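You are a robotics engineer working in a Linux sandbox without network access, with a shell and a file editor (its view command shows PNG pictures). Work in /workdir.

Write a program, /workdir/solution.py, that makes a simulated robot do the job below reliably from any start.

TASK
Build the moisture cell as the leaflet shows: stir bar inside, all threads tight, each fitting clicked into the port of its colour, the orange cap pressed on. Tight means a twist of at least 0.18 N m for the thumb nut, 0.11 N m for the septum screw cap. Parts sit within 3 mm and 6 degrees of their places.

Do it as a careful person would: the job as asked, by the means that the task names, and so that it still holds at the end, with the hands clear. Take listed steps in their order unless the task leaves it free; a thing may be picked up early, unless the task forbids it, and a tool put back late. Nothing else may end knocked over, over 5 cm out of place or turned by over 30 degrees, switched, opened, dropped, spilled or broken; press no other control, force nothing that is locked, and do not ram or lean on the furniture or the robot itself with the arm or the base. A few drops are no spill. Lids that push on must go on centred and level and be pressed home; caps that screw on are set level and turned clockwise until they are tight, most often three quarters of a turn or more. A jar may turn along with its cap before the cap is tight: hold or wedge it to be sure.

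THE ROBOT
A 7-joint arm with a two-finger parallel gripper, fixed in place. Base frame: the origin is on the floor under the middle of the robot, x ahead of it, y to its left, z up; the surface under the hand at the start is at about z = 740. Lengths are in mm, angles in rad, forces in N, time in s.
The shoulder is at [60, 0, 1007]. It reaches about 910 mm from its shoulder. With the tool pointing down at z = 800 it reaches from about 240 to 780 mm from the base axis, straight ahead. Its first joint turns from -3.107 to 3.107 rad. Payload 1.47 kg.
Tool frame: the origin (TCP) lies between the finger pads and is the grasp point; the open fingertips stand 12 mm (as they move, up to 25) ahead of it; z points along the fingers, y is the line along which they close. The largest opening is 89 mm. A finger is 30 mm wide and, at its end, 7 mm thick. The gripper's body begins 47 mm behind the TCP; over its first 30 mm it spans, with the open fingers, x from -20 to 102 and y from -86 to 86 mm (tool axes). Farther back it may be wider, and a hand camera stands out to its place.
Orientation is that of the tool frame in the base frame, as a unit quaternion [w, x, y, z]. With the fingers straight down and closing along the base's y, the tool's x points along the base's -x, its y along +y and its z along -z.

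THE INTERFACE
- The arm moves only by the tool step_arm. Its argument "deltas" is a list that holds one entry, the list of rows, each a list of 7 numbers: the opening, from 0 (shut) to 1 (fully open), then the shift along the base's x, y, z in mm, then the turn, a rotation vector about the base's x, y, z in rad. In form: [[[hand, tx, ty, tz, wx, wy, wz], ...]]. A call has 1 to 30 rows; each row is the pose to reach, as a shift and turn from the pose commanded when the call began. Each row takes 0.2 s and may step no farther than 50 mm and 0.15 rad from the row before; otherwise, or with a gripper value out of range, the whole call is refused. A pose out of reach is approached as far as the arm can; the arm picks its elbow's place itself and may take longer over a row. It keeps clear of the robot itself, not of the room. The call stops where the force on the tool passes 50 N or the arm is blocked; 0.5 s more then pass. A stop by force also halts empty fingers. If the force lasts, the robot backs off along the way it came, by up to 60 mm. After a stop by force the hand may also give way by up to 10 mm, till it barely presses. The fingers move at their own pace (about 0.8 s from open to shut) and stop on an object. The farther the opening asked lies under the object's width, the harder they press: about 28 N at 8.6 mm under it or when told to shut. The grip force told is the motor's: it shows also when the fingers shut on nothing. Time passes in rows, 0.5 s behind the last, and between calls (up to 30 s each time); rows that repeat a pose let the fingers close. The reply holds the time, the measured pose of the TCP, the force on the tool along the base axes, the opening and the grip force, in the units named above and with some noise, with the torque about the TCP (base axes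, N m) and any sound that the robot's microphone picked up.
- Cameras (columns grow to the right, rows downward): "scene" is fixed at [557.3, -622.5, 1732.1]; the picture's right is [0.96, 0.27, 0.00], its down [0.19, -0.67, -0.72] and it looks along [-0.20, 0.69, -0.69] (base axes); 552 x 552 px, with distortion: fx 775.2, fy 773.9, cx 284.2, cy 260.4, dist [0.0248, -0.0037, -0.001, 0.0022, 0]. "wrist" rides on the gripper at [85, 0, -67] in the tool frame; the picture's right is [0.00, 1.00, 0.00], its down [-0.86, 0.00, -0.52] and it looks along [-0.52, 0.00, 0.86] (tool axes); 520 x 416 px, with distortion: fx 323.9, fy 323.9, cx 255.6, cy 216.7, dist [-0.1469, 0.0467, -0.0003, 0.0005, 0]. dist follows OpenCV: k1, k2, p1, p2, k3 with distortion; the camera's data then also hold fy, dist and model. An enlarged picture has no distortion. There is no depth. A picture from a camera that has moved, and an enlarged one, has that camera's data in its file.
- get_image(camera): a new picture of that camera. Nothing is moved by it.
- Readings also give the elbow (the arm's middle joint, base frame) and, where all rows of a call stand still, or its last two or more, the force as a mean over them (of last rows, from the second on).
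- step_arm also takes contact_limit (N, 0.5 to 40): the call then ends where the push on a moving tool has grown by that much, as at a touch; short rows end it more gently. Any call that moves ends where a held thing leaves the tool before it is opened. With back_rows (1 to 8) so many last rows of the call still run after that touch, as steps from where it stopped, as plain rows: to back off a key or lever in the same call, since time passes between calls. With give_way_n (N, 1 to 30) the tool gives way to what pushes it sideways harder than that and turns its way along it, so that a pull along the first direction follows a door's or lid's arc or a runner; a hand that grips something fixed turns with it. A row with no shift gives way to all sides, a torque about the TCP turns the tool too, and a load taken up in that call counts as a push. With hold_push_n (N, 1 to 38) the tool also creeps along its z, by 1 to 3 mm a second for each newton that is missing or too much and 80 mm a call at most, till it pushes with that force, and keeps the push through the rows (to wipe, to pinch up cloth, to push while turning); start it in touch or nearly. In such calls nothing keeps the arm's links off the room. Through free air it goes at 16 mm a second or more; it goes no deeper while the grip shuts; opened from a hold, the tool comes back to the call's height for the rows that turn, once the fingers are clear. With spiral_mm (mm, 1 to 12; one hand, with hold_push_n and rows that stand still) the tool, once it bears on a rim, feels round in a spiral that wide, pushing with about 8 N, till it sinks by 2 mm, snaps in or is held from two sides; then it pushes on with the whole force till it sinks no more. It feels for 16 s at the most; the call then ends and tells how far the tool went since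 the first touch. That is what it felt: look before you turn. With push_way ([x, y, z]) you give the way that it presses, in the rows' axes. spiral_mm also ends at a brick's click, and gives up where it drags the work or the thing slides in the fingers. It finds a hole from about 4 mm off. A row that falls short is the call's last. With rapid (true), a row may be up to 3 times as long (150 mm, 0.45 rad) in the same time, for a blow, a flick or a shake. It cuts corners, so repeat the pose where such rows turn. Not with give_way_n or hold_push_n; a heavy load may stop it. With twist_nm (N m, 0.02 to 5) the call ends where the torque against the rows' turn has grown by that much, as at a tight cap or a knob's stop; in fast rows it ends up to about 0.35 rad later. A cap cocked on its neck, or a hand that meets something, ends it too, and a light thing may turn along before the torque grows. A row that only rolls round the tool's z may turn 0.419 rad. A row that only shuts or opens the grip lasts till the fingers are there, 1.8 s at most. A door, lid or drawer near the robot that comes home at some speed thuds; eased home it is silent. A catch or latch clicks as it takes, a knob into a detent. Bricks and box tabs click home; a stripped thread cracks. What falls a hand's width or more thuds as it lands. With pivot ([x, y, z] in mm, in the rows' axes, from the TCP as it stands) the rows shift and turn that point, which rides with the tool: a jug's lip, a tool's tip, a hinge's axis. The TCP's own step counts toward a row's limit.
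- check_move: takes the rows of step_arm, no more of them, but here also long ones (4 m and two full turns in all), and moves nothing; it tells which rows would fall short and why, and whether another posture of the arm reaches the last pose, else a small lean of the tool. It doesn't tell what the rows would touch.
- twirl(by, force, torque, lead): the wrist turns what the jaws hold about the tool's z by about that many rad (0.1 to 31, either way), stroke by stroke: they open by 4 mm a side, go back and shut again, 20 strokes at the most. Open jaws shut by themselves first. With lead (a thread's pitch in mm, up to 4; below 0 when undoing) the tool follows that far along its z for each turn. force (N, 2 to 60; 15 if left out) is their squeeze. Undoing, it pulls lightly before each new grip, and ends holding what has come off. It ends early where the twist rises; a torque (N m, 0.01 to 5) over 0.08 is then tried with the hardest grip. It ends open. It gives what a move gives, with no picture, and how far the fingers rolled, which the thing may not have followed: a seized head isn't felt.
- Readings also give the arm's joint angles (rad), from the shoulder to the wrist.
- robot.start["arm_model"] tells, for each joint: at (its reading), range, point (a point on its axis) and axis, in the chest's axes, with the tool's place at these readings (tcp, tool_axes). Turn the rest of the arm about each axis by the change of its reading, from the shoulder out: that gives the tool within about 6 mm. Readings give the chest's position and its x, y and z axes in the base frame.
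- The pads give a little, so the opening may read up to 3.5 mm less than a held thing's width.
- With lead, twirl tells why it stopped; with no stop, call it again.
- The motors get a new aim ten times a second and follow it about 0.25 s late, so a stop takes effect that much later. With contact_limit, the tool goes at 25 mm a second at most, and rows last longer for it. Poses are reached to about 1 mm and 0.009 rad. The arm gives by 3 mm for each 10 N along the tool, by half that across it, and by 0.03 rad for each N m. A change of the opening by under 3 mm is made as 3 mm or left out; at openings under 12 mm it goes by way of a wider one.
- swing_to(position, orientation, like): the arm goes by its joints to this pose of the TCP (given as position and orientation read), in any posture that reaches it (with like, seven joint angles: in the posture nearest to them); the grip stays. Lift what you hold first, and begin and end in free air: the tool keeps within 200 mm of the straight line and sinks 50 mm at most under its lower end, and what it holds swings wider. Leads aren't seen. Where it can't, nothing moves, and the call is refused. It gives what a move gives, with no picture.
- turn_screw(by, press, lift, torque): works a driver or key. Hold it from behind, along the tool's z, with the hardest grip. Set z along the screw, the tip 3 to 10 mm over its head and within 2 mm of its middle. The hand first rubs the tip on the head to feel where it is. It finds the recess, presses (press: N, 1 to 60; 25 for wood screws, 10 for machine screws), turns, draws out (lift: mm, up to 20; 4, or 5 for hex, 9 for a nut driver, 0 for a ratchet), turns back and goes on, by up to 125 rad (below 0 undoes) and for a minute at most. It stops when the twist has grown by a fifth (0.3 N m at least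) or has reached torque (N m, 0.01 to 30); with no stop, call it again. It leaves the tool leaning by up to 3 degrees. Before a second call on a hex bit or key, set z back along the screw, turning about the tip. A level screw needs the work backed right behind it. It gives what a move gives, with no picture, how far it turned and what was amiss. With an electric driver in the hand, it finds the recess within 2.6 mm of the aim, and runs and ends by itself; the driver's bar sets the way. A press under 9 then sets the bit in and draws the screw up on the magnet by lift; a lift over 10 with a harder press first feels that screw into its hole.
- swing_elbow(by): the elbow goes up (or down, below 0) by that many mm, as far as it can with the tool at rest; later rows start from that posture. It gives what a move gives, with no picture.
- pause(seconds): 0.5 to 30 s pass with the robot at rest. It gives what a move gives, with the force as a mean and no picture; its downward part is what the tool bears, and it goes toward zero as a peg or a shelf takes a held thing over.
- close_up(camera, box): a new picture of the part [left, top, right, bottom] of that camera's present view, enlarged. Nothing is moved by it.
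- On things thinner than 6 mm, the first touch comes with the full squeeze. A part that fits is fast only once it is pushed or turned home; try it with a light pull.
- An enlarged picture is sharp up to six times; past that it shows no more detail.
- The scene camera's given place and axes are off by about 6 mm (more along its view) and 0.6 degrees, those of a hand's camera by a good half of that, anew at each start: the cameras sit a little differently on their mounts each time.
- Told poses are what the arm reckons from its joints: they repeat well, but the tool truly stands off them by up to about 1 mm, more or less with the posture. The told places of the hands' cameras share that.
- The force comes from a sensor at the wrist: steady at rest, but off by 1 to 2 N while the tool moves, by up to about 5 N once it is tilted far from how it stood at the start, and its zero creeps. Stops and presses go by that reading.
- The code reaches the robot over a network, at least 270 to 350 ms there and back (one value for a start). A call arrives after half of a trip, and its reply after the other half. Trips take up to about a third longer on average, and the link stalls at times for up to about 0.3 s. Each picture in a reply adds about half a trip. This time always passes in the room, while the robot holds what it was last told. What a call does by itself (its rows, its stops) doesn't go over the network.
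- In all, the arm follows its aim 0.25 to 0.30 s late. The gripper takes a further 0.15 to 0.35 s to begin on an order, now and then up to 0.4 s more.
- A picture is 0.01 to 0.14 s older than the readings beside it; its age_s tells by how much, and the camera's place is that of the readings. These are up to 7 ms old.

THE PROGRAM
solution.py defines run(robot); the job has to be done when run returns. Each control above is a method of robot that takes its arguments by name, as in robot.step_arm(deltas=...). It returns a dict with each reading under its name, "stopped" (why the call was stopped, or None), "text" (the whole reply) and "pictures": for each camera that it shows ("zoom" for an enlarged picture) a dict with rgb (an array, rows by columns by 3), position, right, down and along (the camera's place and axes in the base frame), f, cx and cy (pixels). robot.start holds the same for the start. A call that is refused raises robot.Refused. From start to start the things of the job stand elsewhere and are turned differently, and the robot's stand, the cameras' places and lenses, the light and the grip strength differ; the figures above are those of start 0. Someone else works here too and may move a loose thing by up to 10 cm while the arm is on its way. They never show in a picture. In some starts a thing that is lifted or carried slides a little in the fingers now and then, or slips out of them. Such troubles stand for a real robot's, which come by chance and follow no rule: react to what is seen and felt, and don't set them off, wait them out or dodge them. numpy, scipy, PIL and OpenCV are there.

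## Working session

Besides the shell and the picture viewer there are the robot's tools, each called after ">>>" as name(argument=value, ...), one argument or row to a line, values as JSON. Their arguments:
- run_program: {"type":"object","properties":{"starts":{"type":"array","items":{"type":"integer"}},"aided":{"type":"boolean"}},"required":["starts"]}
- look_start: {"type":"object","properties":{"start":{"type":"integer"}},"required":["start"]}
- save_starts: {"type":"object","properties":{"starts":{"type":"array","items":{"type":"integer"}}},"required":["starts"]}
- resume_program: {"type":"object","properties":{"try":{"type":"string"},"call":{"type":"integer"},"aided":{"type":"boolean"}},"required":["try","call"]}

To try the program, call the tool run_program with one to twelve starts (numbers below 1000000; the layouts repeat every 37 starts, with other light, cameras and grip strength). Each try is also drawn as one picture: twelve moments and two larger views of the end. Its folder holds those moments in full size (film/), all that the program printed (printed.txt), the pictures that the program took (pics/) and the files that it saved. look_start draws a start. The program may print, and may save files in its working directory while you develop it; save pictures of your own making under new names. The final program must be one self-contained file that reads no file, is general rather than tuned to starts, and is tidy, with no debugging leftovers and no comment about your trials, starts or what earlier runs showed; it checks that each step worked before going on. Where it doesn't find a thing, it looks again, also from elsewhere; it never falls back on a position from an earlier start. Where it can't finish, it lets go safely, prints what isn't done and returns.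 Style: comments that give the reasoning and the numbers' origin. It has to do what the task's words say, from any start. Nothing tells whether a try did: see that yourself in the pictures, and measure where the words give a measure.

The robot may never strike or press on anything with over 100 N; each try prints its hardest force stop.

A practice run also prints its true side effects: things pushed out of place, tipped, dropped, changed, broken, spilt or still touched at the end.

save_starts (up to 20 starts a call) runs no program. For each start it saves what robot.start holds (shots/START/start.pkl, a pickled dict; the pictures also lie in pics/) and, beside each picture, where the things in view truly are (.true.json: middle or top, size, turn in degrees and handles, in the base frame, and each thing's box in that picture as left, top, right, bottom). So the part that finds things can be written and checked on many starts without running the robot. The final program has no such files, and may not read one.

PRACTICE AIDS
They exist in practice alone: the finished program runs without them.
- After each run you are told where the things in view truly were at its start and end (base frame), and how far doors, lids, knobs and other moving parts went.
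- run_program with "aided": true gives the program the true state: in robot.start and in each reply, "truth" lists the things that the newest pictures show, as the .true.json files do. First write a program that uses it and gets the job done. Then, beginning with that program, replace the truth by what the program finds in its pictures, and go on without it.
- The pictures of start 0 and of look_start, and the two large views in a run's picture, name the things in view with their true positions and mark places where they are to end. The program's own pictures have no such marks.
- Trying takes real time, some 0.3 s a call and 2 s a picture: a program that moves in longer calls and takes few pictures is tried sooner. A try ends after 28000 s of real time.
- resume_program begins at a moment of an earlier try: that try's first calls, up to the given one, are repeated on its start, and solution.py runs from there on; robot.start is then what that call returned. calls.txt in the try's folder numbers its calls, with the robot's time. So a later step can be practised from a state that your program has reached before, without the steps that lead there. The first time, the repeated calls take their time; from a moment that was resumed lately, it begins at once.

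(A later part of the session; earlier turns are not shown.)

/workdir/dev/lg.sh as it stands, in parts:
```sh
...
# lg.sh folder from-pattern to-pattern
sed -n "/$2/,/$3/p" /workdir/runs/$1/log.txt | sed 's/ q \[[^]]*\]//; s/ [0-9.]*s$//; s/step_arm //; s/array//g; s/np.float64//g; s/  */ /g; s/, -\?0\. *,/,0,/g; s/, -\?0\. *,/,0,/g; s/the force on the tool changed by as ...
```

>>> run_program(
  starts=[74,76,77,79,80,82,83,85,87,88,90,91],
  aided=true,
)

```text
start 74: the program ran to its end; ended at 1113 s after 464 calls; force stops 0; side effects: none; picture: runs/028_start74/film.png
truly, at the start (base frame, mm): glass cell middle [275.0, 526.0, 776.0], turned 127.0 degrees; cell stir bar middle [179.0, 551.0, 744.0], turned -128.0 degrees; seal ring middle [132.0, 706.0, 746.0], turned -159.0 degrees; cell lid middle [218.0, 284.0, 754.0], turned -63.0 degrees; septum middle [116.0, 377.0, 748.0], turned -105.0 degrees; sieve cartridge middle [505.0, 352.0, 769.0], turned -48.0 degrees; thumb nut middle [340.0, 176.0, 748.0], turned 20.0 degrees; thumb nut middle [244.0, 425.0, 748.0], turned -157.0 degrees; septum screw cap middle [36.0, 594.0, 750.0], turned 139.0 degrees; platinum electrode middle [589.0, 323.0, 798.0], turned -58.0 degrees; dosing tip middle [642.0, 238.0, 795.0], turned -58.0 degrees; drain tube middle [615.0, 280.0, 795.0], turned -58.0 degrees; port stopper middle [358.0, 251.0, 748.0], turned -73.0 degrees; drying tube middle [493.0, -2.0, 750.0], turned 42.0 degrees; drying tube cap middle [419.0, 204.0, 753.0], turned 132.0 degrees; moisture cell leaflet middle [523.0, 618.0, 873.0], turned -49.0 degrees
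truly, at the end (base frame, mm): glass cell middle [374.0, 374.0, 811.0], turned 101.0 degrees; seal ring middle [374.0, 374.0, 844.0], turned 169.0 degrees; cell lid middle [374.0, 374.0, 864.0], turned -45.0 degrees; septum middle [374.0, 374.0, 879.0], turned -81.0 degrees; thumb nut middle [433.0, 342.0, 868.0], turned -34.0 degrees; thumb nut middle [342.0, 433.0, 868.0], turned 43.0 degrees; septum screw cap middle [374.0, 374.0, 880.0], turned 76.0 degrees; platinum electrode middle [361.0, 399.0, 862.0], turned 132.0 degrees; dosing tip middle [399.0, 362.0, 859.0], turned -37.0 degrees; drain tube middle [346.0, 370.0, 859.0], turned -129.0 degrees; port stopper middle [369.0, 347.0, 877.0], turned -108.0 degrees; drying tube middle [394.0, 394.0, 885.0], turned -45.0 degrees; drying tube cap middle [393.0, 394.0, 922.0], turned 113.0 degrees; moisture cell leaflet middle [523.0, 618.0, 873.0], turned -49.0 degrees; septum stand middle [129.0, 497.0, 747.0], turned -45.0 degrees; sieve stand middle [384.0, 115.0, 753.0], turned -45.0 degrees
The moisture cell is built.

start 76: the program ran to its end; ended at 1217 s after 495 calls; force stops 0; side effects: none; picture: runs/028_start76/film.png
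truly, at the start (base frame, mm): glass cell middle [227.0, 564.0, 776.0], turned 73.0 degrees; cell stir bar middle [132.0, 373.0, 744.0], turned -100.0 degrees; seal ring middle [187.0, 745.0, 746.0], turned -147.0 degrees; cell lid middle [270.0, 247.0, 754.0], turned -118.0 degrees; septum middle [185.0, 438.0, 748.0], turned -62.0 degrees; sieve cartridge middle [479.0, 342.0, 769.0], turned 176.0 degrees; thumb nut middle [103.0, 343.0, 748.0], turned -139.0 degrees; thumb nut middle [64.0, 648.0, 748.0], turned -77.0 degrees; septum screw cap middle [-11.0, 471.0, 750.0], turned -2.0 degrees; platinum electrode middle [599.0, 256.0, 798.0], turned -26.0 degrees; dosing tip middle [689.0, 212.0, 795.0], turned -26.0 degrees; drain tube middle [644.0, 234.0, 795.0], turned -26.0 degrees; port stopper middle [539.0, 333.0, 748.0], turned -7.0 degrees; drying tube middle [428.0, 218.0, 750.0], turned 31.0 degrees; drying tube cap middle [614.0, 94.0, 753.0], turned -107.0 degrees; septum stand middle [129.0, 497.0, 747.0], turned -45.0 degrees
truly, at the end (base frame, mm): glass cell middle [374.0, 374.0, 811.0], turned 41.0 degrees; seal ring middle [374.0, 375.0, 844.0], turned -172.0 degrees; cell lid middle [374.0, 374.0, 864.0], turned -45.0 degrees; thumb nut middle [433.0, 342.0, 868.0], turned 22.0 degrees; thumb nut middle [342.0, 433.0, 868.0], turned -137.0 degrees; septum screw cap middle [374.0, 374.0, 880.0], turned -68.0 degrees; platinum electrode middle [361.0, 399.0, 862.0], turned -52.0 degrees; dosing tip middle [399.0, 361.0, 859.0], turned 132.0 degrees; drain tube middle [346.0, 369.0, 859.0], turned 39.0 degrees; port stopper middle [370.0, 346.0, 877.0], turned -107.0 degrees; drying tube middle [394.0, 394.0, 885.0], turned 86.0 degrees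; drying tube cap middle [394.0, 394.0, 922.0], turned -90.0 degrees; moisture cell leaflet middle [475.0, 610.0, 873.0], turned -43.0 degrees; sieve stand middle [384.0, 115.0, 753.0], turned -45.0 degrees; septum stand middle [129.0, 497.0, 747.0], turned -45.0 degrees; stopper stand middle [517.0, 171.0, 754.0], turned -49.0 degrees
The moisture cell is built.

start 77: the program ran to its end; ended at 1130 s after 448 calls; force stops 0; side effects: none; picture: runs/028_start77/film.png
truly, at the start (base frame, mm): glass cell middle [367.0, 584.0, 776.0], turned 74.0 degrees; cell stir bar middle [117.0, 608.0, 744.0], turned -8.0 degrees; seal ring middle [295.0, 695.0, 746.0], turned -58.0 degrees; cell lid middle [348.0, 309.0, 754.0], turned -37.0 degrees; septum middle [136.0, 535.0, 748.0], turned 105.0 degrees; sieve cartridge middle [607.0, 84.0, 769.0], turned -128.0 degrees; thumb nut middle [230.0, 418.0, 748.0], turned 23.0 degrees; thumb nut middle [180.0, 780.0, 748.0], turned -96.0 degrees; septum screw cap middle [108.0, 460.0, 750.0], turned -111.0 degrees; platinum electrode middle [644.0, 334.0, 798.0], turned -55.0 degrees; dosing tip middle [701.0, 251.0, 795.0], turned -55.0 degrees; drain tube middle [673.0, 293.0, 795.0], turned -55.0 degrees; port stopper middle [445.0, 198.0, 748.0], turned 146.0 degrees; drying tube middle [506.0, 247.0, 750.0], turned 16.0 degrees; drying tube cap middle [743.0, 131.0, 753.0], turned 14.0 degrees; septum stand middle [235.0, 532.0, 747.0], turned -45.0 degrees
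truly, at the end (base frame, mm): glass cell middle [480.0, 408.0, 811.0], turned -118.0 degrees; cell lid middle [480.0, 409.0, 864.0], turned -45.0 degrees; thumb nut middle [539.0, 378.0, 868.0], turned -22.0 degrees; thumb nut middle [448.0, 468.0, 868.0], turned 29.0 degrees; septum screw cap middle [480.0, 409.0, 880.0], turned -169.0 degrees; platinum electrode middle [467.0, 434.0, 862.0], turned 14.0 degrees; dosing tip middle [505.0, 396.0, 859.0], turned -66.0 degrees; drain tube middle [453.0, 404.0, 859.0], turned 106.0 degrees; port stopper middle [476.0, 381.0, 877.0], turned -90.0 degrees; drying tube middle [500.0, 428.0, 885.0], turned 120.0 degrees; drying tube cap middle [500.0, 428.0, 922.0], turned -70.0 degrees; electrode holder stand middle [672.0, 292.0, 772.0], turned -55.0 degrees; septum stand middle [235.0, 532.0, 747.0], turned -45.0 degrees; sieve stand middle [490.0, 151.0, 753.0], turned -45.0 degrees; moisture cell leaflet middle [723.0, 605.0, 873.0], turned -52.0 degrees; stopper stand middle [621.0, 168.0, 754.0], turned -45.0 degrees
The moisture cell is built.

start 79: the program ran to its end; ended at 1146 s after 458 calls; force stops 0; side effects: none; picture: runs/028_start79/film.png
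truly, at the start (base frame, mm): glass cell middle [526.0, 477.0, 776.0], turned 135.0 degrees; cell stir bar middle [400.0, 569.0, 744.0], turned 21.0 degrees; seal ring middle [159.0, 643.0, 746.0], turned -149.0 degrees; cell lid middle [364.0, 254.0, 754.0], turned -52.0 degrees; septum middle [264.0, 322.0, 748.0], turned 161.0 degrees; sieve cartridge middle [517.0, 242.0, 748.0], turned -42.0 degrees; thumb nut middle [363.0, 450.0, 748.0], turned -126.0 degrees; thumb nut middle [287.0, 674.0, 748.0], turned -103.0 degrees; septum screw cap middle [89.0, 576.0, 750.0], turned 104.0 degrees; platinum electrode middle [647.0, 205.0, 798.0], turned -53.0 degrees; dosing tip middle [706.0, 125.0, 795.0], turned -53.0 degrees; drain tube middle [677.0, 165.0, 795.0], turned -53.0 degrees; port stopper middle [731.0, 225.0, 748.0], turned 165.0 degrees; drying tube middle [602.0, -43.0, 750.0], turned 44.0 degrees; drying tube cap middle [576.0, 26.0, 753.0], turned -88.0 degrees; sieve stand middle [490.0, 80.0, 753.0], turned -45.0 degrees
truly, at the end (base frame, mm): glass cell middle [480.0, 338.0, 811.0], turned 89.0 degrees; cell lid middle [479.0, 339.0, 864.0], turned -45.0 degrees; thumb nut middle [448.0, 397.0, 868.0], turned -166.0 degrees; thumb nut middle [539.0, 307.0, 868.0], turned -18.0 degrees; septum screw cap middle [479.0, 339.0, 880.0], turned 30.0 degrees; platinum electrode middle [467.0, 364.0, 862.0], turned -121.0 degrees; dosing tip middle [504.0, 326.0, 859.0], turned 55.0 degrees; drain tube middle [452.0, 335.0, 859.0], turned -37.0 degrees; port stopper middle [475.0, 311.0, 878.0], turned -69.0 degrees; drying tube middle [499.0, 359.0, 885.0], turned 135.0 degrees; drying tube cap middle [499.0, 359.0, 922.0], turned -68.0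 degrees; septum stand middle [235.0, 462.0, 747.0], turned -45.0 degrees; sieve stand middle [490.0, 80.0, 753.0], turned -45.0 degrees; moisture cell leaflet middle [681.0, 554.0, 873.0], turned -47.0 degrees; electrode holder stand middle [676.0, 165.0, 772.0], turned -53.0 degrees; stopper stand middle [621.0, 98.0, 754.0], turned -45.0 degrees
The moisture cell is built.

start 80: the program ran to its end; ended at 1205 s after 486 calls; force stops 0; side effects: none; picture: runs/028_start80/film.png
truly, at the start (base frame, mm): glass cell middle [380.0, 608.0, 776.0], turned 32.0 degrees; cell stir bar middle [166.0, 687.0, 744.0], turned -110.0 degrees; seal ring middle [62.0, 629.0, 746.0], turned 151.0 degrees; cell lid middle [308.0, 383.0, 754.0], turned -64.0 degrees; septum middle [234.0, 783.0, 748.0], turned 146.0 degrees; sieve cartridge middle [587.0, 106.0, 769.0], turned -149.0 degrees; thumb nut middle [323.0, 721.0, 748.0], turned -18.0 degrees; thumb nut middle [248.0, 717.0, 748.0], turned -163.0 degrees; septum screw cap middle [311.0, 537.0, 750.0], turned 103.0 degrees; platinum electrode middle [609.0, 297.0, 798.0], turned -41.0 degrees; dosing tip middle [684.0, 231.0, 795.0], turned -41.0 degrees; drain tube middle [647.0, 264.0, 795.0], turned -41.0 degrees; port stopper middle [658.0, 372.0, 748.0], turned 108.0 degrees; drying tube middle [379.0, 281.0, 750.0], turned 44.0 degrees; drying tube cap middle [425.0, 280.0, 753.0], turned 9.0 degrees; septum stand middle [200.0, 568.0, 747.0], turned -45.0 degrees
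truly, at the end (base frame, mm): glass cell middle [445.0, 444.0, 811.0], turned -103.0 degrees; seal ring middle [444.0, 444.0, 844.0], turned 129.0 degrees; cell lid middle [444.0, 444.0, 864.0], turned -45.0 degrees; thumb nut middle [503.0, 413.0, 868.0], turned -50.0 degrees; thumb nut middle [413.0, 503.0, 868.0], turned -178.0 degrees; septum screw cap middle [444.0, 444.0, 880.0], turned 93.0 degrees; platinum electrode middle [431.0, 469.0, 862.0], turned 95.0 degrees; dosing tip middle [469.0, 431.0, 859.0], turned -145.0 degrees; drain tube middle [416.0, 440.0, 859.0], turned -160.0 degrees; port stopper middle [440.0, 416.0, 878.0], turned -72.0 degrees; drying tube middle [464.0, 464.0, 885.0], turned 135.0 degrees; drying tube cap middle [464.0, 464.0, 922.0], turned 29.0 degrees; moisture cell leaflet middle [653.0, 596.0, 873.0], turned -40.0 degrees; sieve stand middle [455.0, 186.0, 753.0], turned -45.0 degrees; septum stand middle [200.0, 568.0, 747.0], turned -45.0 degrees; electrode holder stand middle [646.0, 264.0, 772.0], turned -41.0 degrees
The moisture cell is built.

start 82: the program ran to its end; ended at 1127 s after 425 calls; force stops 0; side effects: none; picture: runs/028_start82/film.png
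truly, at the start (base frame, mm): glass cell middle [381.0, 589.0, 776.0], turned 103.0 degrees; cell stir bar middle [158.0, 586.0, 744.0], turned -151.0 degrees; seal ring middle [276.0, 721.0, 746.0], turned -21.0 degrees; cell lid middle [337.0, 264.0, 754.0], turned -13.0 degrees; septum middle [129.0, 559.0, 748.0], turned 125.0 degrees; sieve cartridge middle [256.0, 368.0, 769.0], turned 57.0 degrees; thumb nut middle [139.0, 453.0, 748.0], turned 29.0 degrees; thumb nut middle [109.0, 661.0, 748.0], turned -141.0 degrees; septum screw cap middle [287.0, 440.0, 750.0], turned -147.0 degrees; platinum electrode middle [654.0, 201.0, 798.0], turned -54.0 degrees; dosing tip middle [713.0, 121.0, 795.0], turned -54.0 degrees; drain tube middle [683.0, 161.0, 795.0], turned -54.0 degrees; port stopper middle [628.0, 348.0, 748.0], turned -64.0 degrees; drying tube middle [753.0, 263.0, 750.0], turned -22.0 degrees; drying tube cap middle [557.0, 467.0, 753.0], turned 87.0 degrees; sieve stand middle [455.0, 115.0, 753.0], turned -45.0 degrees
truly, at the end (base frame, mm): glass cell middle [445.0, 374.0, 811.0], turned 93.0 degrees; cell stir bar middle [447.0, 370.0, 783.0], turned -141.0 degrees; seal ring middle [445.0, 374.0, 844.0], turned -50.0 degrees; cell lid middle [445.0, 373.0, 864.0], turned -45.0 degrees; septum middle [445.0, 373.0, 879.0], turned 109.0 degrees; thumb nut middle [503.0, 342.0, 868.0], turned -1.0 degrees; thumb nut middle [413.0, 433.0, 868.0], turned -158.0 degrees; septum screw cap middle [445.0, 373.0, 880.0], turned 170.0 degrees; platinum electrode middle [432.0, 398.0, 862.0], turned 32.0 degrees; dosing tip middle [470.0, 360.0, 859.0], turned -140.0 degrees; drain tube middle [417.0, 369.0, 859.0], turned 127.0 degrees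; port stopper middle [441.0, 345.0, 877.0], turned -61.0 degrees; drying tube middle [465.0, 393.0, 885.0], turned -135.0 degrees; drying tube cap middle [465.0, 393.0, 922.0], turned 93.0 degrees; sieve stand middle [455.0, 115.0, 753.0], turned -45.0 degrees; septum stand middle [200.0, 497.0, 747.0], turned -45.0 degrees
The moisture cell is built.

start 83: the program ran to its end; ended at 1331 s after 533 calls; force stops 0; side effects: none; picture: runs/028_start83/film.png
truly, at the start (base frame, mm): glass cell middle [370.0, 560.0, 776.0], turned 98.0 degrees; cell stir bar middle [152.0, 573.0, 744.0], turned 20.0 degrees; seal ring middle [226.0, 691.0, 746.0], turned 17.0 degrees; cell lid middle [348.0, 353.0, 754.0], turned -57.0 degrees; septum middle [237.0, 329.0, 748.0], turned -90.0 degrees; sieve cartridge middle [459.0, 254.0, 769.0], turned -134.0 degrees; thumb nut middle [70.0, 586.0, 748.0], turned -171.0 degrees; thumb nut middle [149.0, 505.0, 748.0], turned 96.0 degrees; septum screw cap middle [213.0, 406.0, 750.0], turned 21.0 degrees; platinum electrode middle [670.0, 331.0, 798.0], turned -63.0 degrees; dosing tip middle [716.0, 242.0, 795.0], turned -63.0 degrees; drain tube middle [693.0, 286.0, 795.0], turned -63.0 degrees; port stopper middle [366.0, 212.0, 748.0], turned -151.0 degrees; drying tube middle [605.0, 329.0, 750.0], turned -3.0 degrees; drying tube cap middle [565.0, 76.0, 753.0], turned -149.0 degrees; sieve stand middle [490.0, 151.0, 753.0], turned -45.0 degrees
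truly, at the end (base frame, mm): glass cell middle [480.0, 409.0, 811.0], turned 69.0 degrees; cell stir bar middle [474.0, 407.0, 783.0], turned 7.0 degrees; seal ring middle [480.0, 410.0, 844.0], turned -73.0 degrees; cell lid middle [479.0, 410.0, 864.0], turned -45.0 degrees; septum middle [480.0, 410.0, 879.0], turned -124.0 degrees; thumb nut middle [448.0, 468.0, 868.0], turned 176.0 degrees; thumb nut middle [539.0, 378.0, 868.0], turned 64.0 degrees; septum screw cap middle [479.0, 410.0, 880.0], turned 7.0 degrees; platinum electrode middle [466.0, 435.0, 862.0], turned -116.0 degrees; dosing tip middle [504.0, 397.0, 859.0], turned 5.0 degrees; drain tube middle [452.0, 405.0, 859.0], turned -45.0 degrees; port stopper middle [475.0, 382.0, 877.0], turned -75.0 degrees; drying tube middle [499.0, 429.0, 885.0], turned 108.0 degrees; drying tube cap middle [499.0, 429.0, 922.0], turned -83.0 degrees; stopper stand middle [595.0, 236.0, 754.0], turned -63.0 degrees; septum stand middle [235.0, 532.0, 747.0], turned -45.0 degrees
Trying again: the fingers did not close on the seal ring.
Trying again: the fingers met something on their way to the drying tube.
The moisture cell is built.

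start 85: the program ran to its end; ended at 1299 s after 501 calls; force stops 1, the hardest at 50 N; side effects: none; picture: runs/028_start85/film.png
truly, at the start (base frame, mm): glass cell middle [387.0, 556.0, 776.0], turned -145.0 degrees; cell stir bar middle [282.0, 494.0, 744.0], turned -141.0 degrees; seal ring middle [71.0, 603.0, 746.0], turned -166.0 degrees; cell lid middle [309.0, 301.0, 754.0], turned 145.0 degrees; septum middle [284.0, 446.0, 748.0], turned -150.0 degrees; sieve cartridge middle [415.0, 221.0, 769.0], turned -27.0 degrees; thumb nut middle [185.0, 404.0, 748.0], turned -132.0 degrees; thumb nut middle [232.0, 574.0, 748.0], turned -43.0 degrees; septum screw cap middle [129.0, 379.0, 750.0], turned -100.0 degrees; platinum electrode middle [628.0, 289.0, 798.0], turned -50.0 degrees; dosing tip middle [692.0, 213.0, 795.0], turned -50.0 degrees; drain tube middle [660.0, 251.0, 795.0], turned -50.0 degrees; port stopper middle [462.0, 36.0, 748.0], turned 139.0 degrees; drying tube middle [536.0, 154.0, 750.0], turned 130.0 degrees; drying tube cap middle [384.0, 157.0, 753.0], turned -20.0 degrees; sieve stand middle [455.0, 115.0, 753.0], turned -45.0 degrees
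truly, at the end (base frame, mm): glass cell middle [445.0, 374.0, 811.0], turned -146.0 degrees; seal ring middle [445.0, 374.0, 844.0], turned -20.0 degrees; cell lid middle [445.0, 373.0, 864.0], turned -45.0 degrees; thumb nut middle [503.0, 342.0, 868.0], turned -177.0 degrees; thumb nut middle [413.0, 433.0, 868.0], turned -62.0 degrees; septum screw cap middle [445.0, 373.0, 880.0], turned -151.0 degrees; platinum electrode middle [432.0, 398.0, 862.0], turned 18.0 degrees; dosing tip middle [470.0, 361.0, 859.0], turned -80.0 degrees; drain tube middle [417.0, 369.0, 859.0], turned 118.0 degrees; port stopper middle [441.0, 346.0, 877.0], turned -74.0 degrees; drying tube middle [465.0, 393.0, 885.0], turned -26.0 degrees; drying tube cap middle [465.0, 393.0, 922.0], turned -6.0 degrees; moisture cell leaflet middle [622.0, 588.0, 873.0], turned -47.0 degrees; electrode holder stand middle [660.0, 251.0, 772.0], turned -50.0 degrees; septum stand middle [200.0, 497.0, 747.0], turned -45.0 degrees; sieve stand middle [455.0, 115.0, 753.0], turned -45.0 degrees
Trying again: the fingers did not close on the lid.
Trying again: the hand stopped on its way up (stopped in row 2: the held thing left the tool; the commanded pose is now the measured one).
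The moisture cell is built.

start 87: the program ran to its end; ended at 1122 s after 427 calls; force stops 1, the hardest at 50 N; side effects: none; picture: runs/028_start87/film.png
truly, at the start (base frame, mm): glass cell middle [322.0, 501.0, 776.0], turned -5.0 degrees; cell stir bar middle [34.0, 530.0, 744.0], turned -22.0 degrees; seal ring middle [269.0, 646.0, 746.0], turned 97.0 degrees; cell lid middle [245.0, 311.0, 754.0], turned -52.0 degrees; septum middle [435.0, 446.0, 748.0], turned -41.0 degrees; sieve cartridge middle [344.0, 175.0, 769.0], turned 134.0 degrees; thumb nut middle [384.0, 214.0, 748.0], turned 87.0 degrees; thumb nut middle [-60.0, 545.0, 748.0], turned -47.0 degrees; septum screw cap middle [184.0, 422.0, 750.0], turned -79.0 degrees; platinum electrode middle [569.0, 232.0, 798.0], turned -48.0 degrees; dosing tip middle [635.0, 158.0, 795.0], turned -48.0 degrees; drain tube middle [602.0, 195.0, 795.0], turned -48.0 degrees; port stopper middle [617.0, 277.0, 748.0], turned -172.0 degrees; drying tube middle [609.0, 46.0, 750.0], turned 22.0 degrees; drying tube cap middle [473.0, 415.0, 753.0], turned 153.0 degrees; sieve stand middle [384.0, 115.0, 753.0], turned -45.0 degrees
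truly, at the end (base frame, mm): glass cell middle [374.0, 374.0, 811.0], turned 12.0 degrees; cell lid middle [374.0, 373.0, 864.0], turned -45.0 degrees; septum middle [374.0, 373.0, 879.0], turned -34.0 degrees; thumb nut middle [433.0, 342.0, 868.0], turned 20.0 degrees; thumb nut middle [342.0, 433.0, 868.0], turned -65.0 degrees; septum screw cap middle [374.0, 373.0, 880.0], turned 116.0 degrees; platinum electrode middle [361.0, 398.0, 862.0], turned -52.0 degrees; dosing tip middle [399.0, 360.0, 859.0], turned 145.0 degrees; drain tube middle [346.0, 368.0, 859.0], turned 52.0 degrees; port stopper middle [369.0, 345.0, 877.0], turned -75.0 degrees; drying tube middle [394.0, 393.0, 885.0], turned 75.0 degrees; drying tube cap middle [394.0, 393.0, 922.0], turned -155.0 degrees; moisture cell leaflet middle [631.0, 503.0, 873.0], turned -44.0 degrees; septum stand middle [129.0, 497.0, 747.0], turned -45.0 degrees; sieve stand middle [384.0, 115.0, 753.0], turned -45.0 degrees; stopper stand middle [515.0, 133.0, 754.0], turned -45.0 degrees
The moisture cell is built.

start 88: the program ran to its end; ended at 1204 s after 470 calls; force stops 0; side effects: none; picture: runs/028_start88/film.png
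truly, at the start (base frame, mm): glass cell middle [58.0, 523.0, 776.0], turned -67.0 degrees; cell stir bar middle [364.0, 476.0, 744.0], turned 90.0 degrees; seal ring middle [215.0, 659.0, 746.0], turned 180.0 degrees; cell lid middle [359.0, 176.0, 754.0], turned 107.0 degrees; septum middle [89.0, 433.0, 748.0], turned -131.0 degrees; sieve cartridge middle [444.0, 90.0, 769.0], turned -70.0 degrees; thumb nut middle [526.0, 362.0, 748.0], turned 58.0 degrees; thumb nut middle [416.0, 487.0, 748.0], turned -111.0 degrees; septum screw cap middle [244.0, 318.0, 750.0], turned -148.0 degrees; platinum electrode middle [674.0, 192.0, 798.0], turned -27.0 degrees; dosing tip middle [763.0, 146.0, 795.0], turned -27.0 degrees; drain tube middle [719.0, 169.0, 795.0], turned -27.0 degrees; port stopper middle [618.0, -27.0, 748.0], turned 46.0 degrees; drying tube middle [718.0, 32.0, 751.0], turned -6.0 degrees; drying tube cap middle [716.0, -67.0, 753.0], turned -58.0 degrees; sieve stand middle [455.0, 45.0, 753.0], turned -45.0 degrees
truly, at the end (base frame, mm): glass cell middle [445.0, 303.0, 811.0], turned -146.0 degrees; cell lid middle [444.0, 303.0, 864.0], turned -45.0 degrees; septum middle [444.0, 303.0, 879.0], turned 180.0 degrees; thumb nut middle [503.0, 272.0, 868.0], turned -16.0 degrees; thumb nut middle [413.0, 362.0, 868.0], turned -138.0 degrees; septum screw cap middle [444.0, 303.0, 880.0], turned -163.0 degrees; platinum electrode middle [431.0, 328.0, 862.0], turned -75.0 degrees; dosing tip middle [469.0, 290.0, 859.0], turned 45.0 degrees; drain tube middle [417.0, 298.0, 859.0], turned 103.0 degrees; port stopper middle [440.0, 275.0, 877.0], turned -75.0 degrees; drying tube middle [464.0, 323.0, 885.0], turned 18.0 degrees; drying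 tube cap middle [464.0, 323.0, 922.0], turned -8.0 degrees; moisture cell leaflet middle [672.0, 468.0, 873.0], turned -49.0 degrees; sieve stand middle [455.0, 45.0, 753.0], turned -45.0 degrees; septum stand middle [200.0, 426.0, 747.0], turned -45.0 degrees; electrode holder stand middle [719.0, 169.0, 772.0], turned -27.0 degrees
The moisture cell is built.

start 90: the program ran to its end; ended at 1585 s after 591 calls; force stops 0; side effects: none; picture: runs/028_start90/film.png
truly, at the start (base frame, mm): glass cell middle [176.0, 798.0, 776.0], turned 55.0 degrees; cell stir bar middle [47.0, 551.0, 744.0], turned -55.0 degrees; seal ring middle [87.0, 700.0, 746.0], turned -15.0 degrees; cell lid middle [273.0, 390.0, 754.0], turned 139.0 degrees; septum middle [371.0, 557.0, 748.0], turned 98.0 degrees; sieve cartridge middle [410.0, 153.0, 748.0], turned -59.0 degrees; thumb nut middle [380.0, 249.0, 748.0], turned -28.0 degrees; thumb nut middle [306.0, 729.0, 748.0], turned 143.0 degrees; septum screw cap middle [301.0, 526.0, 750.0], turned -40.0 degrees; platinum electrode middle [639.0, 365.0, 798.0], turned -42.0 degrees; dosing tip middle [713.0, 298.0, 795.0], turned -42.0 degrees; drain tube middle [676.0, 332.0, 795.0], turned -42.0 degrees; port stopper middle [544.0, 344.0, 748.0], turned 160.0 degrees; drying tube middle [609.0, 469.0, 750.0], turned 70.0 degrees; drying tube cap middle [467.0, 306.0, 753.0], turned -54.0 degrees; sieve stand middle [453.0, 206.0, 753.0], turned -59.0 degrees
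truly, at the end (base frame, mm): glass cell middle [445.0, 443.0, 811.0], turned -115.0 degrees; cell stir bar middle [451.0, 438.0, 783.0], turned -159.0 degrees; seal ring middle [445.0, 443.0, 844.0], turned 175.0 degrees; cell lid middle [445.0, 444.0, 864.0], turned -45.0 degrees; sieve cartridge middle [410.0, 153.0, 748.0], turned -59.0 degrees; thumb nut middle [503.0, 413.0, 868.0], turned -41.0 degrees; thumb nut middle [413.0, 503.0, 868.0], turned 126.0 degrees; septum screw cap middle [445.0, 444.0, 882.0], turned -66.0 degrees; platinum electrode middle [639.0, 365.0, 798.0], turned -42.0 degrees; drain tube middle [676.0, 332.0, 795.0], turned -42.0 degrees; port stopper middle [544.0, 344.0, 748.0], turned 160.0 degrees; drying tube middle [527.0, 523.0, 751.0], turned 135.0 degrees; drying tube cap middle [467.0, 306.0, 753.0], turned -54.0 degrees; moisture cell leaflet middle [615.0, 711.0, 873.0], turned -40.0 degrees; electrode holder stand middle [676.0, 332.0, 772.0], turned -42.0 degrees; stopper stand middle [585.0, 204.0, 754.0], turned -45.0 degrees
Trying again: the drying tube does not go in.
Trying again: the drying tube does not go in.
Trying again: the drying tube does not go in.
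Trying again: the drying tube is not at its place.
Trying again: no clear way was found.
Trying again: no clear way was found.
Stopped: no clear way was found. Not done: drying tube, sieve cartridge, orange cap, dosing tip, electrode, port stopper, drain tube.

start 91: the program ran to its end; ended at 1143 s after 437 calls; force stops 0; side effects: none; picture: runs/028_start91/film.png
truly, at the start (base frame, mm): glass cell middle [208.0, 589.0, 776.0], turned 128.0 degrees; cell stir bar middle [104.0, 408.0, 744.0], turned -112.0 degrees; seal ring middle [-12.0, 649.0, 746.0], turned 19.0 degrees; cell lid middle [221.0, 305.0, 754.0], turned 167.0 degrees; septum middle [46.0, 430.0, 748.0], turned 92.0 degrees; sieve cartridge middle [399.0, 284.0, 769.0], turned 52.0 degrees; thumb nut middle [378.0, 218.0, 748.0], turned 78.0 degrees; thumb nut middle [154.0, 444.0, 748.0], turned 115.0 degrees; septum screw cap middle [201.0, 489.0, 750.0], turned -37.0 degrees; platinum electrode middle [516.0, 278.0, 798.0], turned -48.0 degrees; dosing tip middle [582.0, 203.0, 795.0], turned -48.0 degrees; drain tube middle [549.0, 240.0, 795.0], turned -48.0 degrees; port stopper middle [608.0, 134.0, 748.0], turned -158.0 degrees; drying tube middle [646.0, 289.0, 750.0], turned -72.0 degrees; drying tube cap middle [488.0, 49.0, 753.0], turned 45.0 degrees; septum stand middle [94.0, 532.0, 747.0], turned -45.0 degrees
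truly, at the end (base frame, mm): glass cell middle [339.0, 410.0, 811.0], turned 103.0 degrees; cell stir bar middle [344.0, 411.0, 783.0], turned 48.0 degrees; seal ring middle [339.0, 410.0, 844.0], turned -68.0 degrees; cell lid middle [338.0, 409.0, 864.0], turned -45.0 degrees; thumb nut middle [397.0, 378.0, 868.0], turned 79.0 degrees; thumb nut middle [307.0, 468.0, 868.0], turned 33.0 degrees; septum screw cap middle [338.0, 409.0, 880.0], turned -120.0 degrees; platinum electrode middle [325.0, 434.0, 862.0], turned -144.0 degrees; dosing tip middle [363.0, 396.0, 859.0], turned 36.0 degrees; drain tube middle [311.0, 405.0, 859.0], turned -59.0 degrees; port stopper middle [334.0, 381.0, 878.0], turned -75.0 degrees; drying tube middle [358.0, 429.0, 885.0], turned 149.0 degrees; drying tube cap middle [358.0, 429.0, 922.0], turned 25.0 degrees; moisture cell leaflet middle [444.0, 632.0, 873.0], turned -37.0 degrees; sieve stand middle [349.0, 151.0, 753.0], turned -45.0 degrees; septum stand middle [94.0, 532.0, 747.0], turned -45.0 degrees
The moisture cell is built.
```

```bash
cd /workdir; grep -n "^#\|^truth\|REFUSED" runs/028_start90/log.txt | sed 's/np.float64//g' | awk '/DONE thumb nut/{f=1} f' | cut -c1-210 | head -120
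```

```text
268:# DONE thumb nut
269:# plan thumb nut ((2.374999999999999), (4.438039279189801e-09), array([ 0.,  0., -1.]), array([0. , 0. , 8.8]))
274:# inspect thumb nut [-1.73  1.04  0.  ] 0.94 0.71
279:# in hand [ 0.17 -0.31 -0.31] [-0. -0.  0.] 0.89
285:# in hand [ 0.08 -0.32 -0.22] [-0. -0.  0.] 0.92
286:# sight base [-0.1  -0.24  0.02] 0.34
289:# touch 9.72 [-0.1  -0.4   0.3   0.03  0.03 -0.01]
292:# spiral 13.43 [-0.1  -0.4  -0.6   0.03 -0.    0.  ] False
294:# touch 9.33 [-0.3  -0.5   0.2  -0.01  0.02 -0.01]
300:# in hand [-0.29 -0.05 -0.19] [-0.    0.01  0.  ] 0.94
301:# sight base [-0.8   0.49  0.01] 0.75
305:# touch 7.11 [-0.4   0.3   0.5  -0.01  0.04  0.02]
311:# twirled 3.39 False
315:# twirled 1.1 True
318:# sight base [-2.43  0.07 -0.01] 0.76
319:# on cell thumb nut [-0.01  0.    1.22] [0.67 0.67 0.35 0.12 0.09]
320:truth [('thumb nut', array([ 63.38,  19.09, 129.44]), 0), ('thumb nut', array([-63.9 ,  19.23, 129.44]), 0)]
322:# DONE thumb nut
323:# plan septum ((4.545224831191758), (0.013284986166106206), array([-0.2 ,  0.  , -0.98]), array([-8.,  0., 12.]))
330:# inspect septum [ 2.23 -0.92  0.  ] 0.87 0.71
336:# in hand [-0.19 -0.36 -0.08] [-0.   -0.01  0.  ] 0.99
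342:# in hand [-0.35 -0.4   0.15] [-0.   -0.01  0.  ] 0.88
343:# sight lid [-1.91 -1.85  0.2 ] 0.59
347:# touch 7.72 [-0.1  -0.2   0.1  -0.02  0.02  0.  ]
350:# spiral 6.25 [ 0.3   0.    0.    0.    0.04 -0.01] False
352:# touch 0.84 [ 0.    0.    0.8  -0.01 -0.01  0.  ]
357:# sight lid [-1.57 -1.75  0.14] 0.6
358:# on cell septum [-0.03  0.03  0.17] [0.72 0.72 0.07 0.07 0.01]
359:truth [('septum', array([ -0.28,   0.78, 140.44]), 0)]
361:# DONE septum
362:# plan septum screw cap ((0.9333333333333333), (1.10235776818663e-09), array([ 0.,  0., -1.]), array([0. , 0. , 5.8]))
367:# inspect septum screw cap [-2.14 -0.4   0.  ] 0.79 0.58
372:# in hand [ 0.04 -0.34 -0.58] [-0.  0. -0.] 0.87
378:# in hand [ 0.14 -0.37 -0.59] [-0.    0.01 -0.  ] 0.86
379:# sight lid [-1.01  1.3   0.19] 0.77
383:# touch 7.49 [ 0.2  -0.3   0.3  -0.01 -0.01  0.  ]
387:# twirled 1.46 True
390:# sight lid [-1.66 -0.18  0.18] 0.67
391:# on cell septum screw cap [ 0.02 -0.02  1.08] [0.56 0.56 0.12 0.06 0.05]
392:truth [('septum screw cap', array([  0.42,   0.07, 141.44]), 0)]
394:# DONE septum screw cap
395:# plan drying tube ((4.080960583054331), (0.3255114792014237), array([-0.98,  0.  , -0.2 ]), array([-5.,  0., 31.]))
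400:# inspect drying tube [-1.8  -0.78  0.  ] 0.9 0.73
406:# in hand [ 0.23 -0.4  -0.74] [-0.    0.01  0.  ] 0.9
413:# in hand [ 0.07 -0.43 -0.49] [-0.    0.01  0.  ] 0.7
414:# sight lid [-7.76 -5.83  0.  ] 0.0
420:# touch 19.2 [-0.1   0.    0.5  -0.01  0.   -0.02]
423:# spiral 19.62 [-1.6   1.7   0.7   0.08  0.04  0.04] False
425:# touch 19.78 [-0.5   1.    0.8   0.03  0.   -0.02]
431:# in hand [-0.19 -0.26 -0.18] [-0.    0.01  0.  ] 0.72
432:# sight lid [-6.33 -7.68  0.  ] 0.0
436:# touch 19.31 [ 0.   -0.4  -1.   -0.03  0.02  0.  ]
439:# spiral 19.14 [-1.    3.3   0.1   0.07  0.05 -0.04] False
441:# touch 19.42 [-0.7  -1.   -1.5   0.01  0.03 -0.01]
447:# in hand [-0.07  0.14 -0.4 ] [-0.    0.01  0.  ] 0.67
448:# sight lid [-6.72 -5.29  0.  ] 0.0
453:# touch 19.3 [ 0.2   0.3  -0.8  -0.01  0.03  0.03]
456:# spiral 19.43 [ 2.4  -1.7   1.3  -0.04 -0.02  0.05] False
458:# touch 19.7 [ 0.9  -0.3  -0.7   0.    0.    0.02]
460:# TROUBLE the drying tube does not go in
469:# in hand [ 0.48  0.27 -0.74] [-0.    0.01  0.  ] 0.86
477:# plan drying tube ((4.080960583054331), (0.32953841137767576), array([-0.98,  0.  , -0.2 ]), array([-5.,  0., 31.]))
482:# inspect drying tube [ 0.26 -0.08  0.  ] 0.91 0.73
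488:# in hand [ 0.32 -0.5  -0.74] [ 0.    0.01 -0.  ] 0.88
495:# in hand [-0.03 -0.41 -0.4 ] [-0.    0.01  0.  ] 0.74
496:# sight lid [-5.37 -3.96  0.  ] 0.0
499:# touch 19.17 [ 0.7   0.7  -0.8   0.    0.01 -0.01]
502:# spiral 19.05 [ 3.1  -0.3   0.9  -0.03 -0.04 -0.01] False
504:# touch 19.23 [ 1.8  -0.5  -0.3   0.   -0.04 -0.03]
510:# in hand [-0.13 -0.11 -0.46] [-0.    0.02  0.  ] 0.84
511:# sight lid [-7.43 -7.36  0.  ] 0.0
516:# touch 19.62 [ 0.7   1.3  -2.2   0.03  0.   -0.01]
519:# spiral 19.0 [-1.7  -2.8   1.1  -0.08  0.01 -0.03] False
521:# touch 19.31 [ 0.   -0.8  -2.1   0.02 -0.01 -0.03]
527:# in hand [-0.06  0.06 -0.56] [-0.    0.02  0.  ] 0.72
528:# sight lid [-3.24 -4.32 -0.03] 0.57
534:# touch 19.81 [ 0.3   0.6  -0.9   0.02  0.    0.05]
537:# spiral 20.01 [-0.9   0.3   1.4   0.    0.    0.03] False
539:# touch 20.23 [-0.3   1.   -1.4   0.04 -0.02  0.  ]
541:# TROUBLE the drying tube does not go in
550:# in hand [ 0.6   0.08 -0.96] [-0.    0.02  0.  ] 0.86
557:# plan drying tube ((4.080960583054331), (0.34924487307179375), array([-0.98,  0.  , -0.2 ]), array([-5.,  0., 31.]))
562:# inspect drying tube [0.72 2.42 0.  ] 0.94 0.73
568:# in hand [ 0.34 -0.35 -0.48] [-0.    0.01  0.  ] 0.89
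575:# in hand [ 0.14 -0.37 -0.23] [-0.    0.01  0.  ] 0.67
576:# sight lid [-0.42 -3.15  0.  ] 0.0
582:# touch 19.73 [ 0.9  -1.8  -1.7  -0.01  0.   -0.02]
585:# spiral 18.9 [ 0.1  -0.6   0.5  -0.01  0.   -0.01] False
587:# touch 18.96 [-0.8  -1.8  -1.4  -0.01  0.04  0.  ]
593:# in hand [ 0.06  0.01 -0.48] [-0.    0.01  0.  ] 0.69
594:# sight lid [ 2.48 -0.71  0.  ] 0.0
598:# touch 19.67 [ 1.1   0.1  -3.2   0.01  0.01  0.01]
601:# spiral 20.58 [ 2.1   3.1  -0.4   0.07  0.    0.02] False
603:# touch 21.1 [ 1.2   1.6  -3.6   0.04  0.03  0.02]
609:# in hand [ 0.04 -0.01 -0.41] [-0.    0.01  0.  ] 0.73
610:# sight lid [-2.37 -0.82  0.  ] 0.0
614:# touch 20.02 [ 0.4   0.1  -1.3   0.01  0.    0.01]
617:# spiral 20.83 [ 1.3   2.9   0.    0.06 -0.02  0.  ] False
619:# touch 20.77 [ 0.8   2.1  -1.3   0.05  0.01  0.02]
621:# TROUBLE the drying tube does not go in
630:# in hand [ 0.27  0.02 -0.42] [-0.    0.01  0.  ] 0.86
637:# plan drying tube ((4.080960583054331), (0.47759243872221907), array([-0.98,  0.  , -0.2 ]), array([-5.,  0., 31.]))
642:# inspect drying tube [0.73 1.51 0.  ] 0.91 0.72
648:# in hand [ 0.09 -0.54 -0.96] [ 0.    0.01 -0.  ] 0.87
650:452 swing_to REFUSED swing_to was refused: it found no way there; nothing moved
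657:# in hand [-0.4  -0.48 -0.54] [ 0.    0.01 -0.  ] 0.69
658:# sight lid [-3.61 -3.46 -0.06] 0.5
664:# touch 21.63 [  1.8    1.8  -13.7    0.1   -0.06   0.02]
667:# spiral 20.41 [-1.2  -0.1  -3.1  -0.06 -0.03  0.  ] False
669:# touch 20.76 [  1.7    1.4  -12.8    0.08  -0.06   0.01]
675:# in hand [-0.08 -0.07 -0.23] [ 0.    0.01 -0.  ] 0.68
676:# sight lid [-3.95 -5.34  0.  ] 0.0
682:# touch 22.55 [  0.9    4.6  -15.4    0.    -0.06   0.  ]
685:# spiral 20.86 [-1.5   1.5  -1.9  -0.19 -0.01 -0.01] False
687:# touch 21.04 [  2.6    3.8  -15.7   -0.01  -0.12   0.01]
693:# in hand [-0.19  0.01 -1.1 ] [-0.    0.03  0.  ] 0.66
694:# sight lid [-7.85 -5.19  0.  ] 0.0
700:# touch 23.13 [  4.4    2.4  -20.6    0.14   0.01   0.05]
703:# spiral 23.16 [ 0.5   4.   -0.8   0.21  0.13 -0.01] False
705:# touch 23.52 [  3.9    0.7  -20.8    0.17   0.05   0.04]
```

View /workdir/runs/028_start90/film.png

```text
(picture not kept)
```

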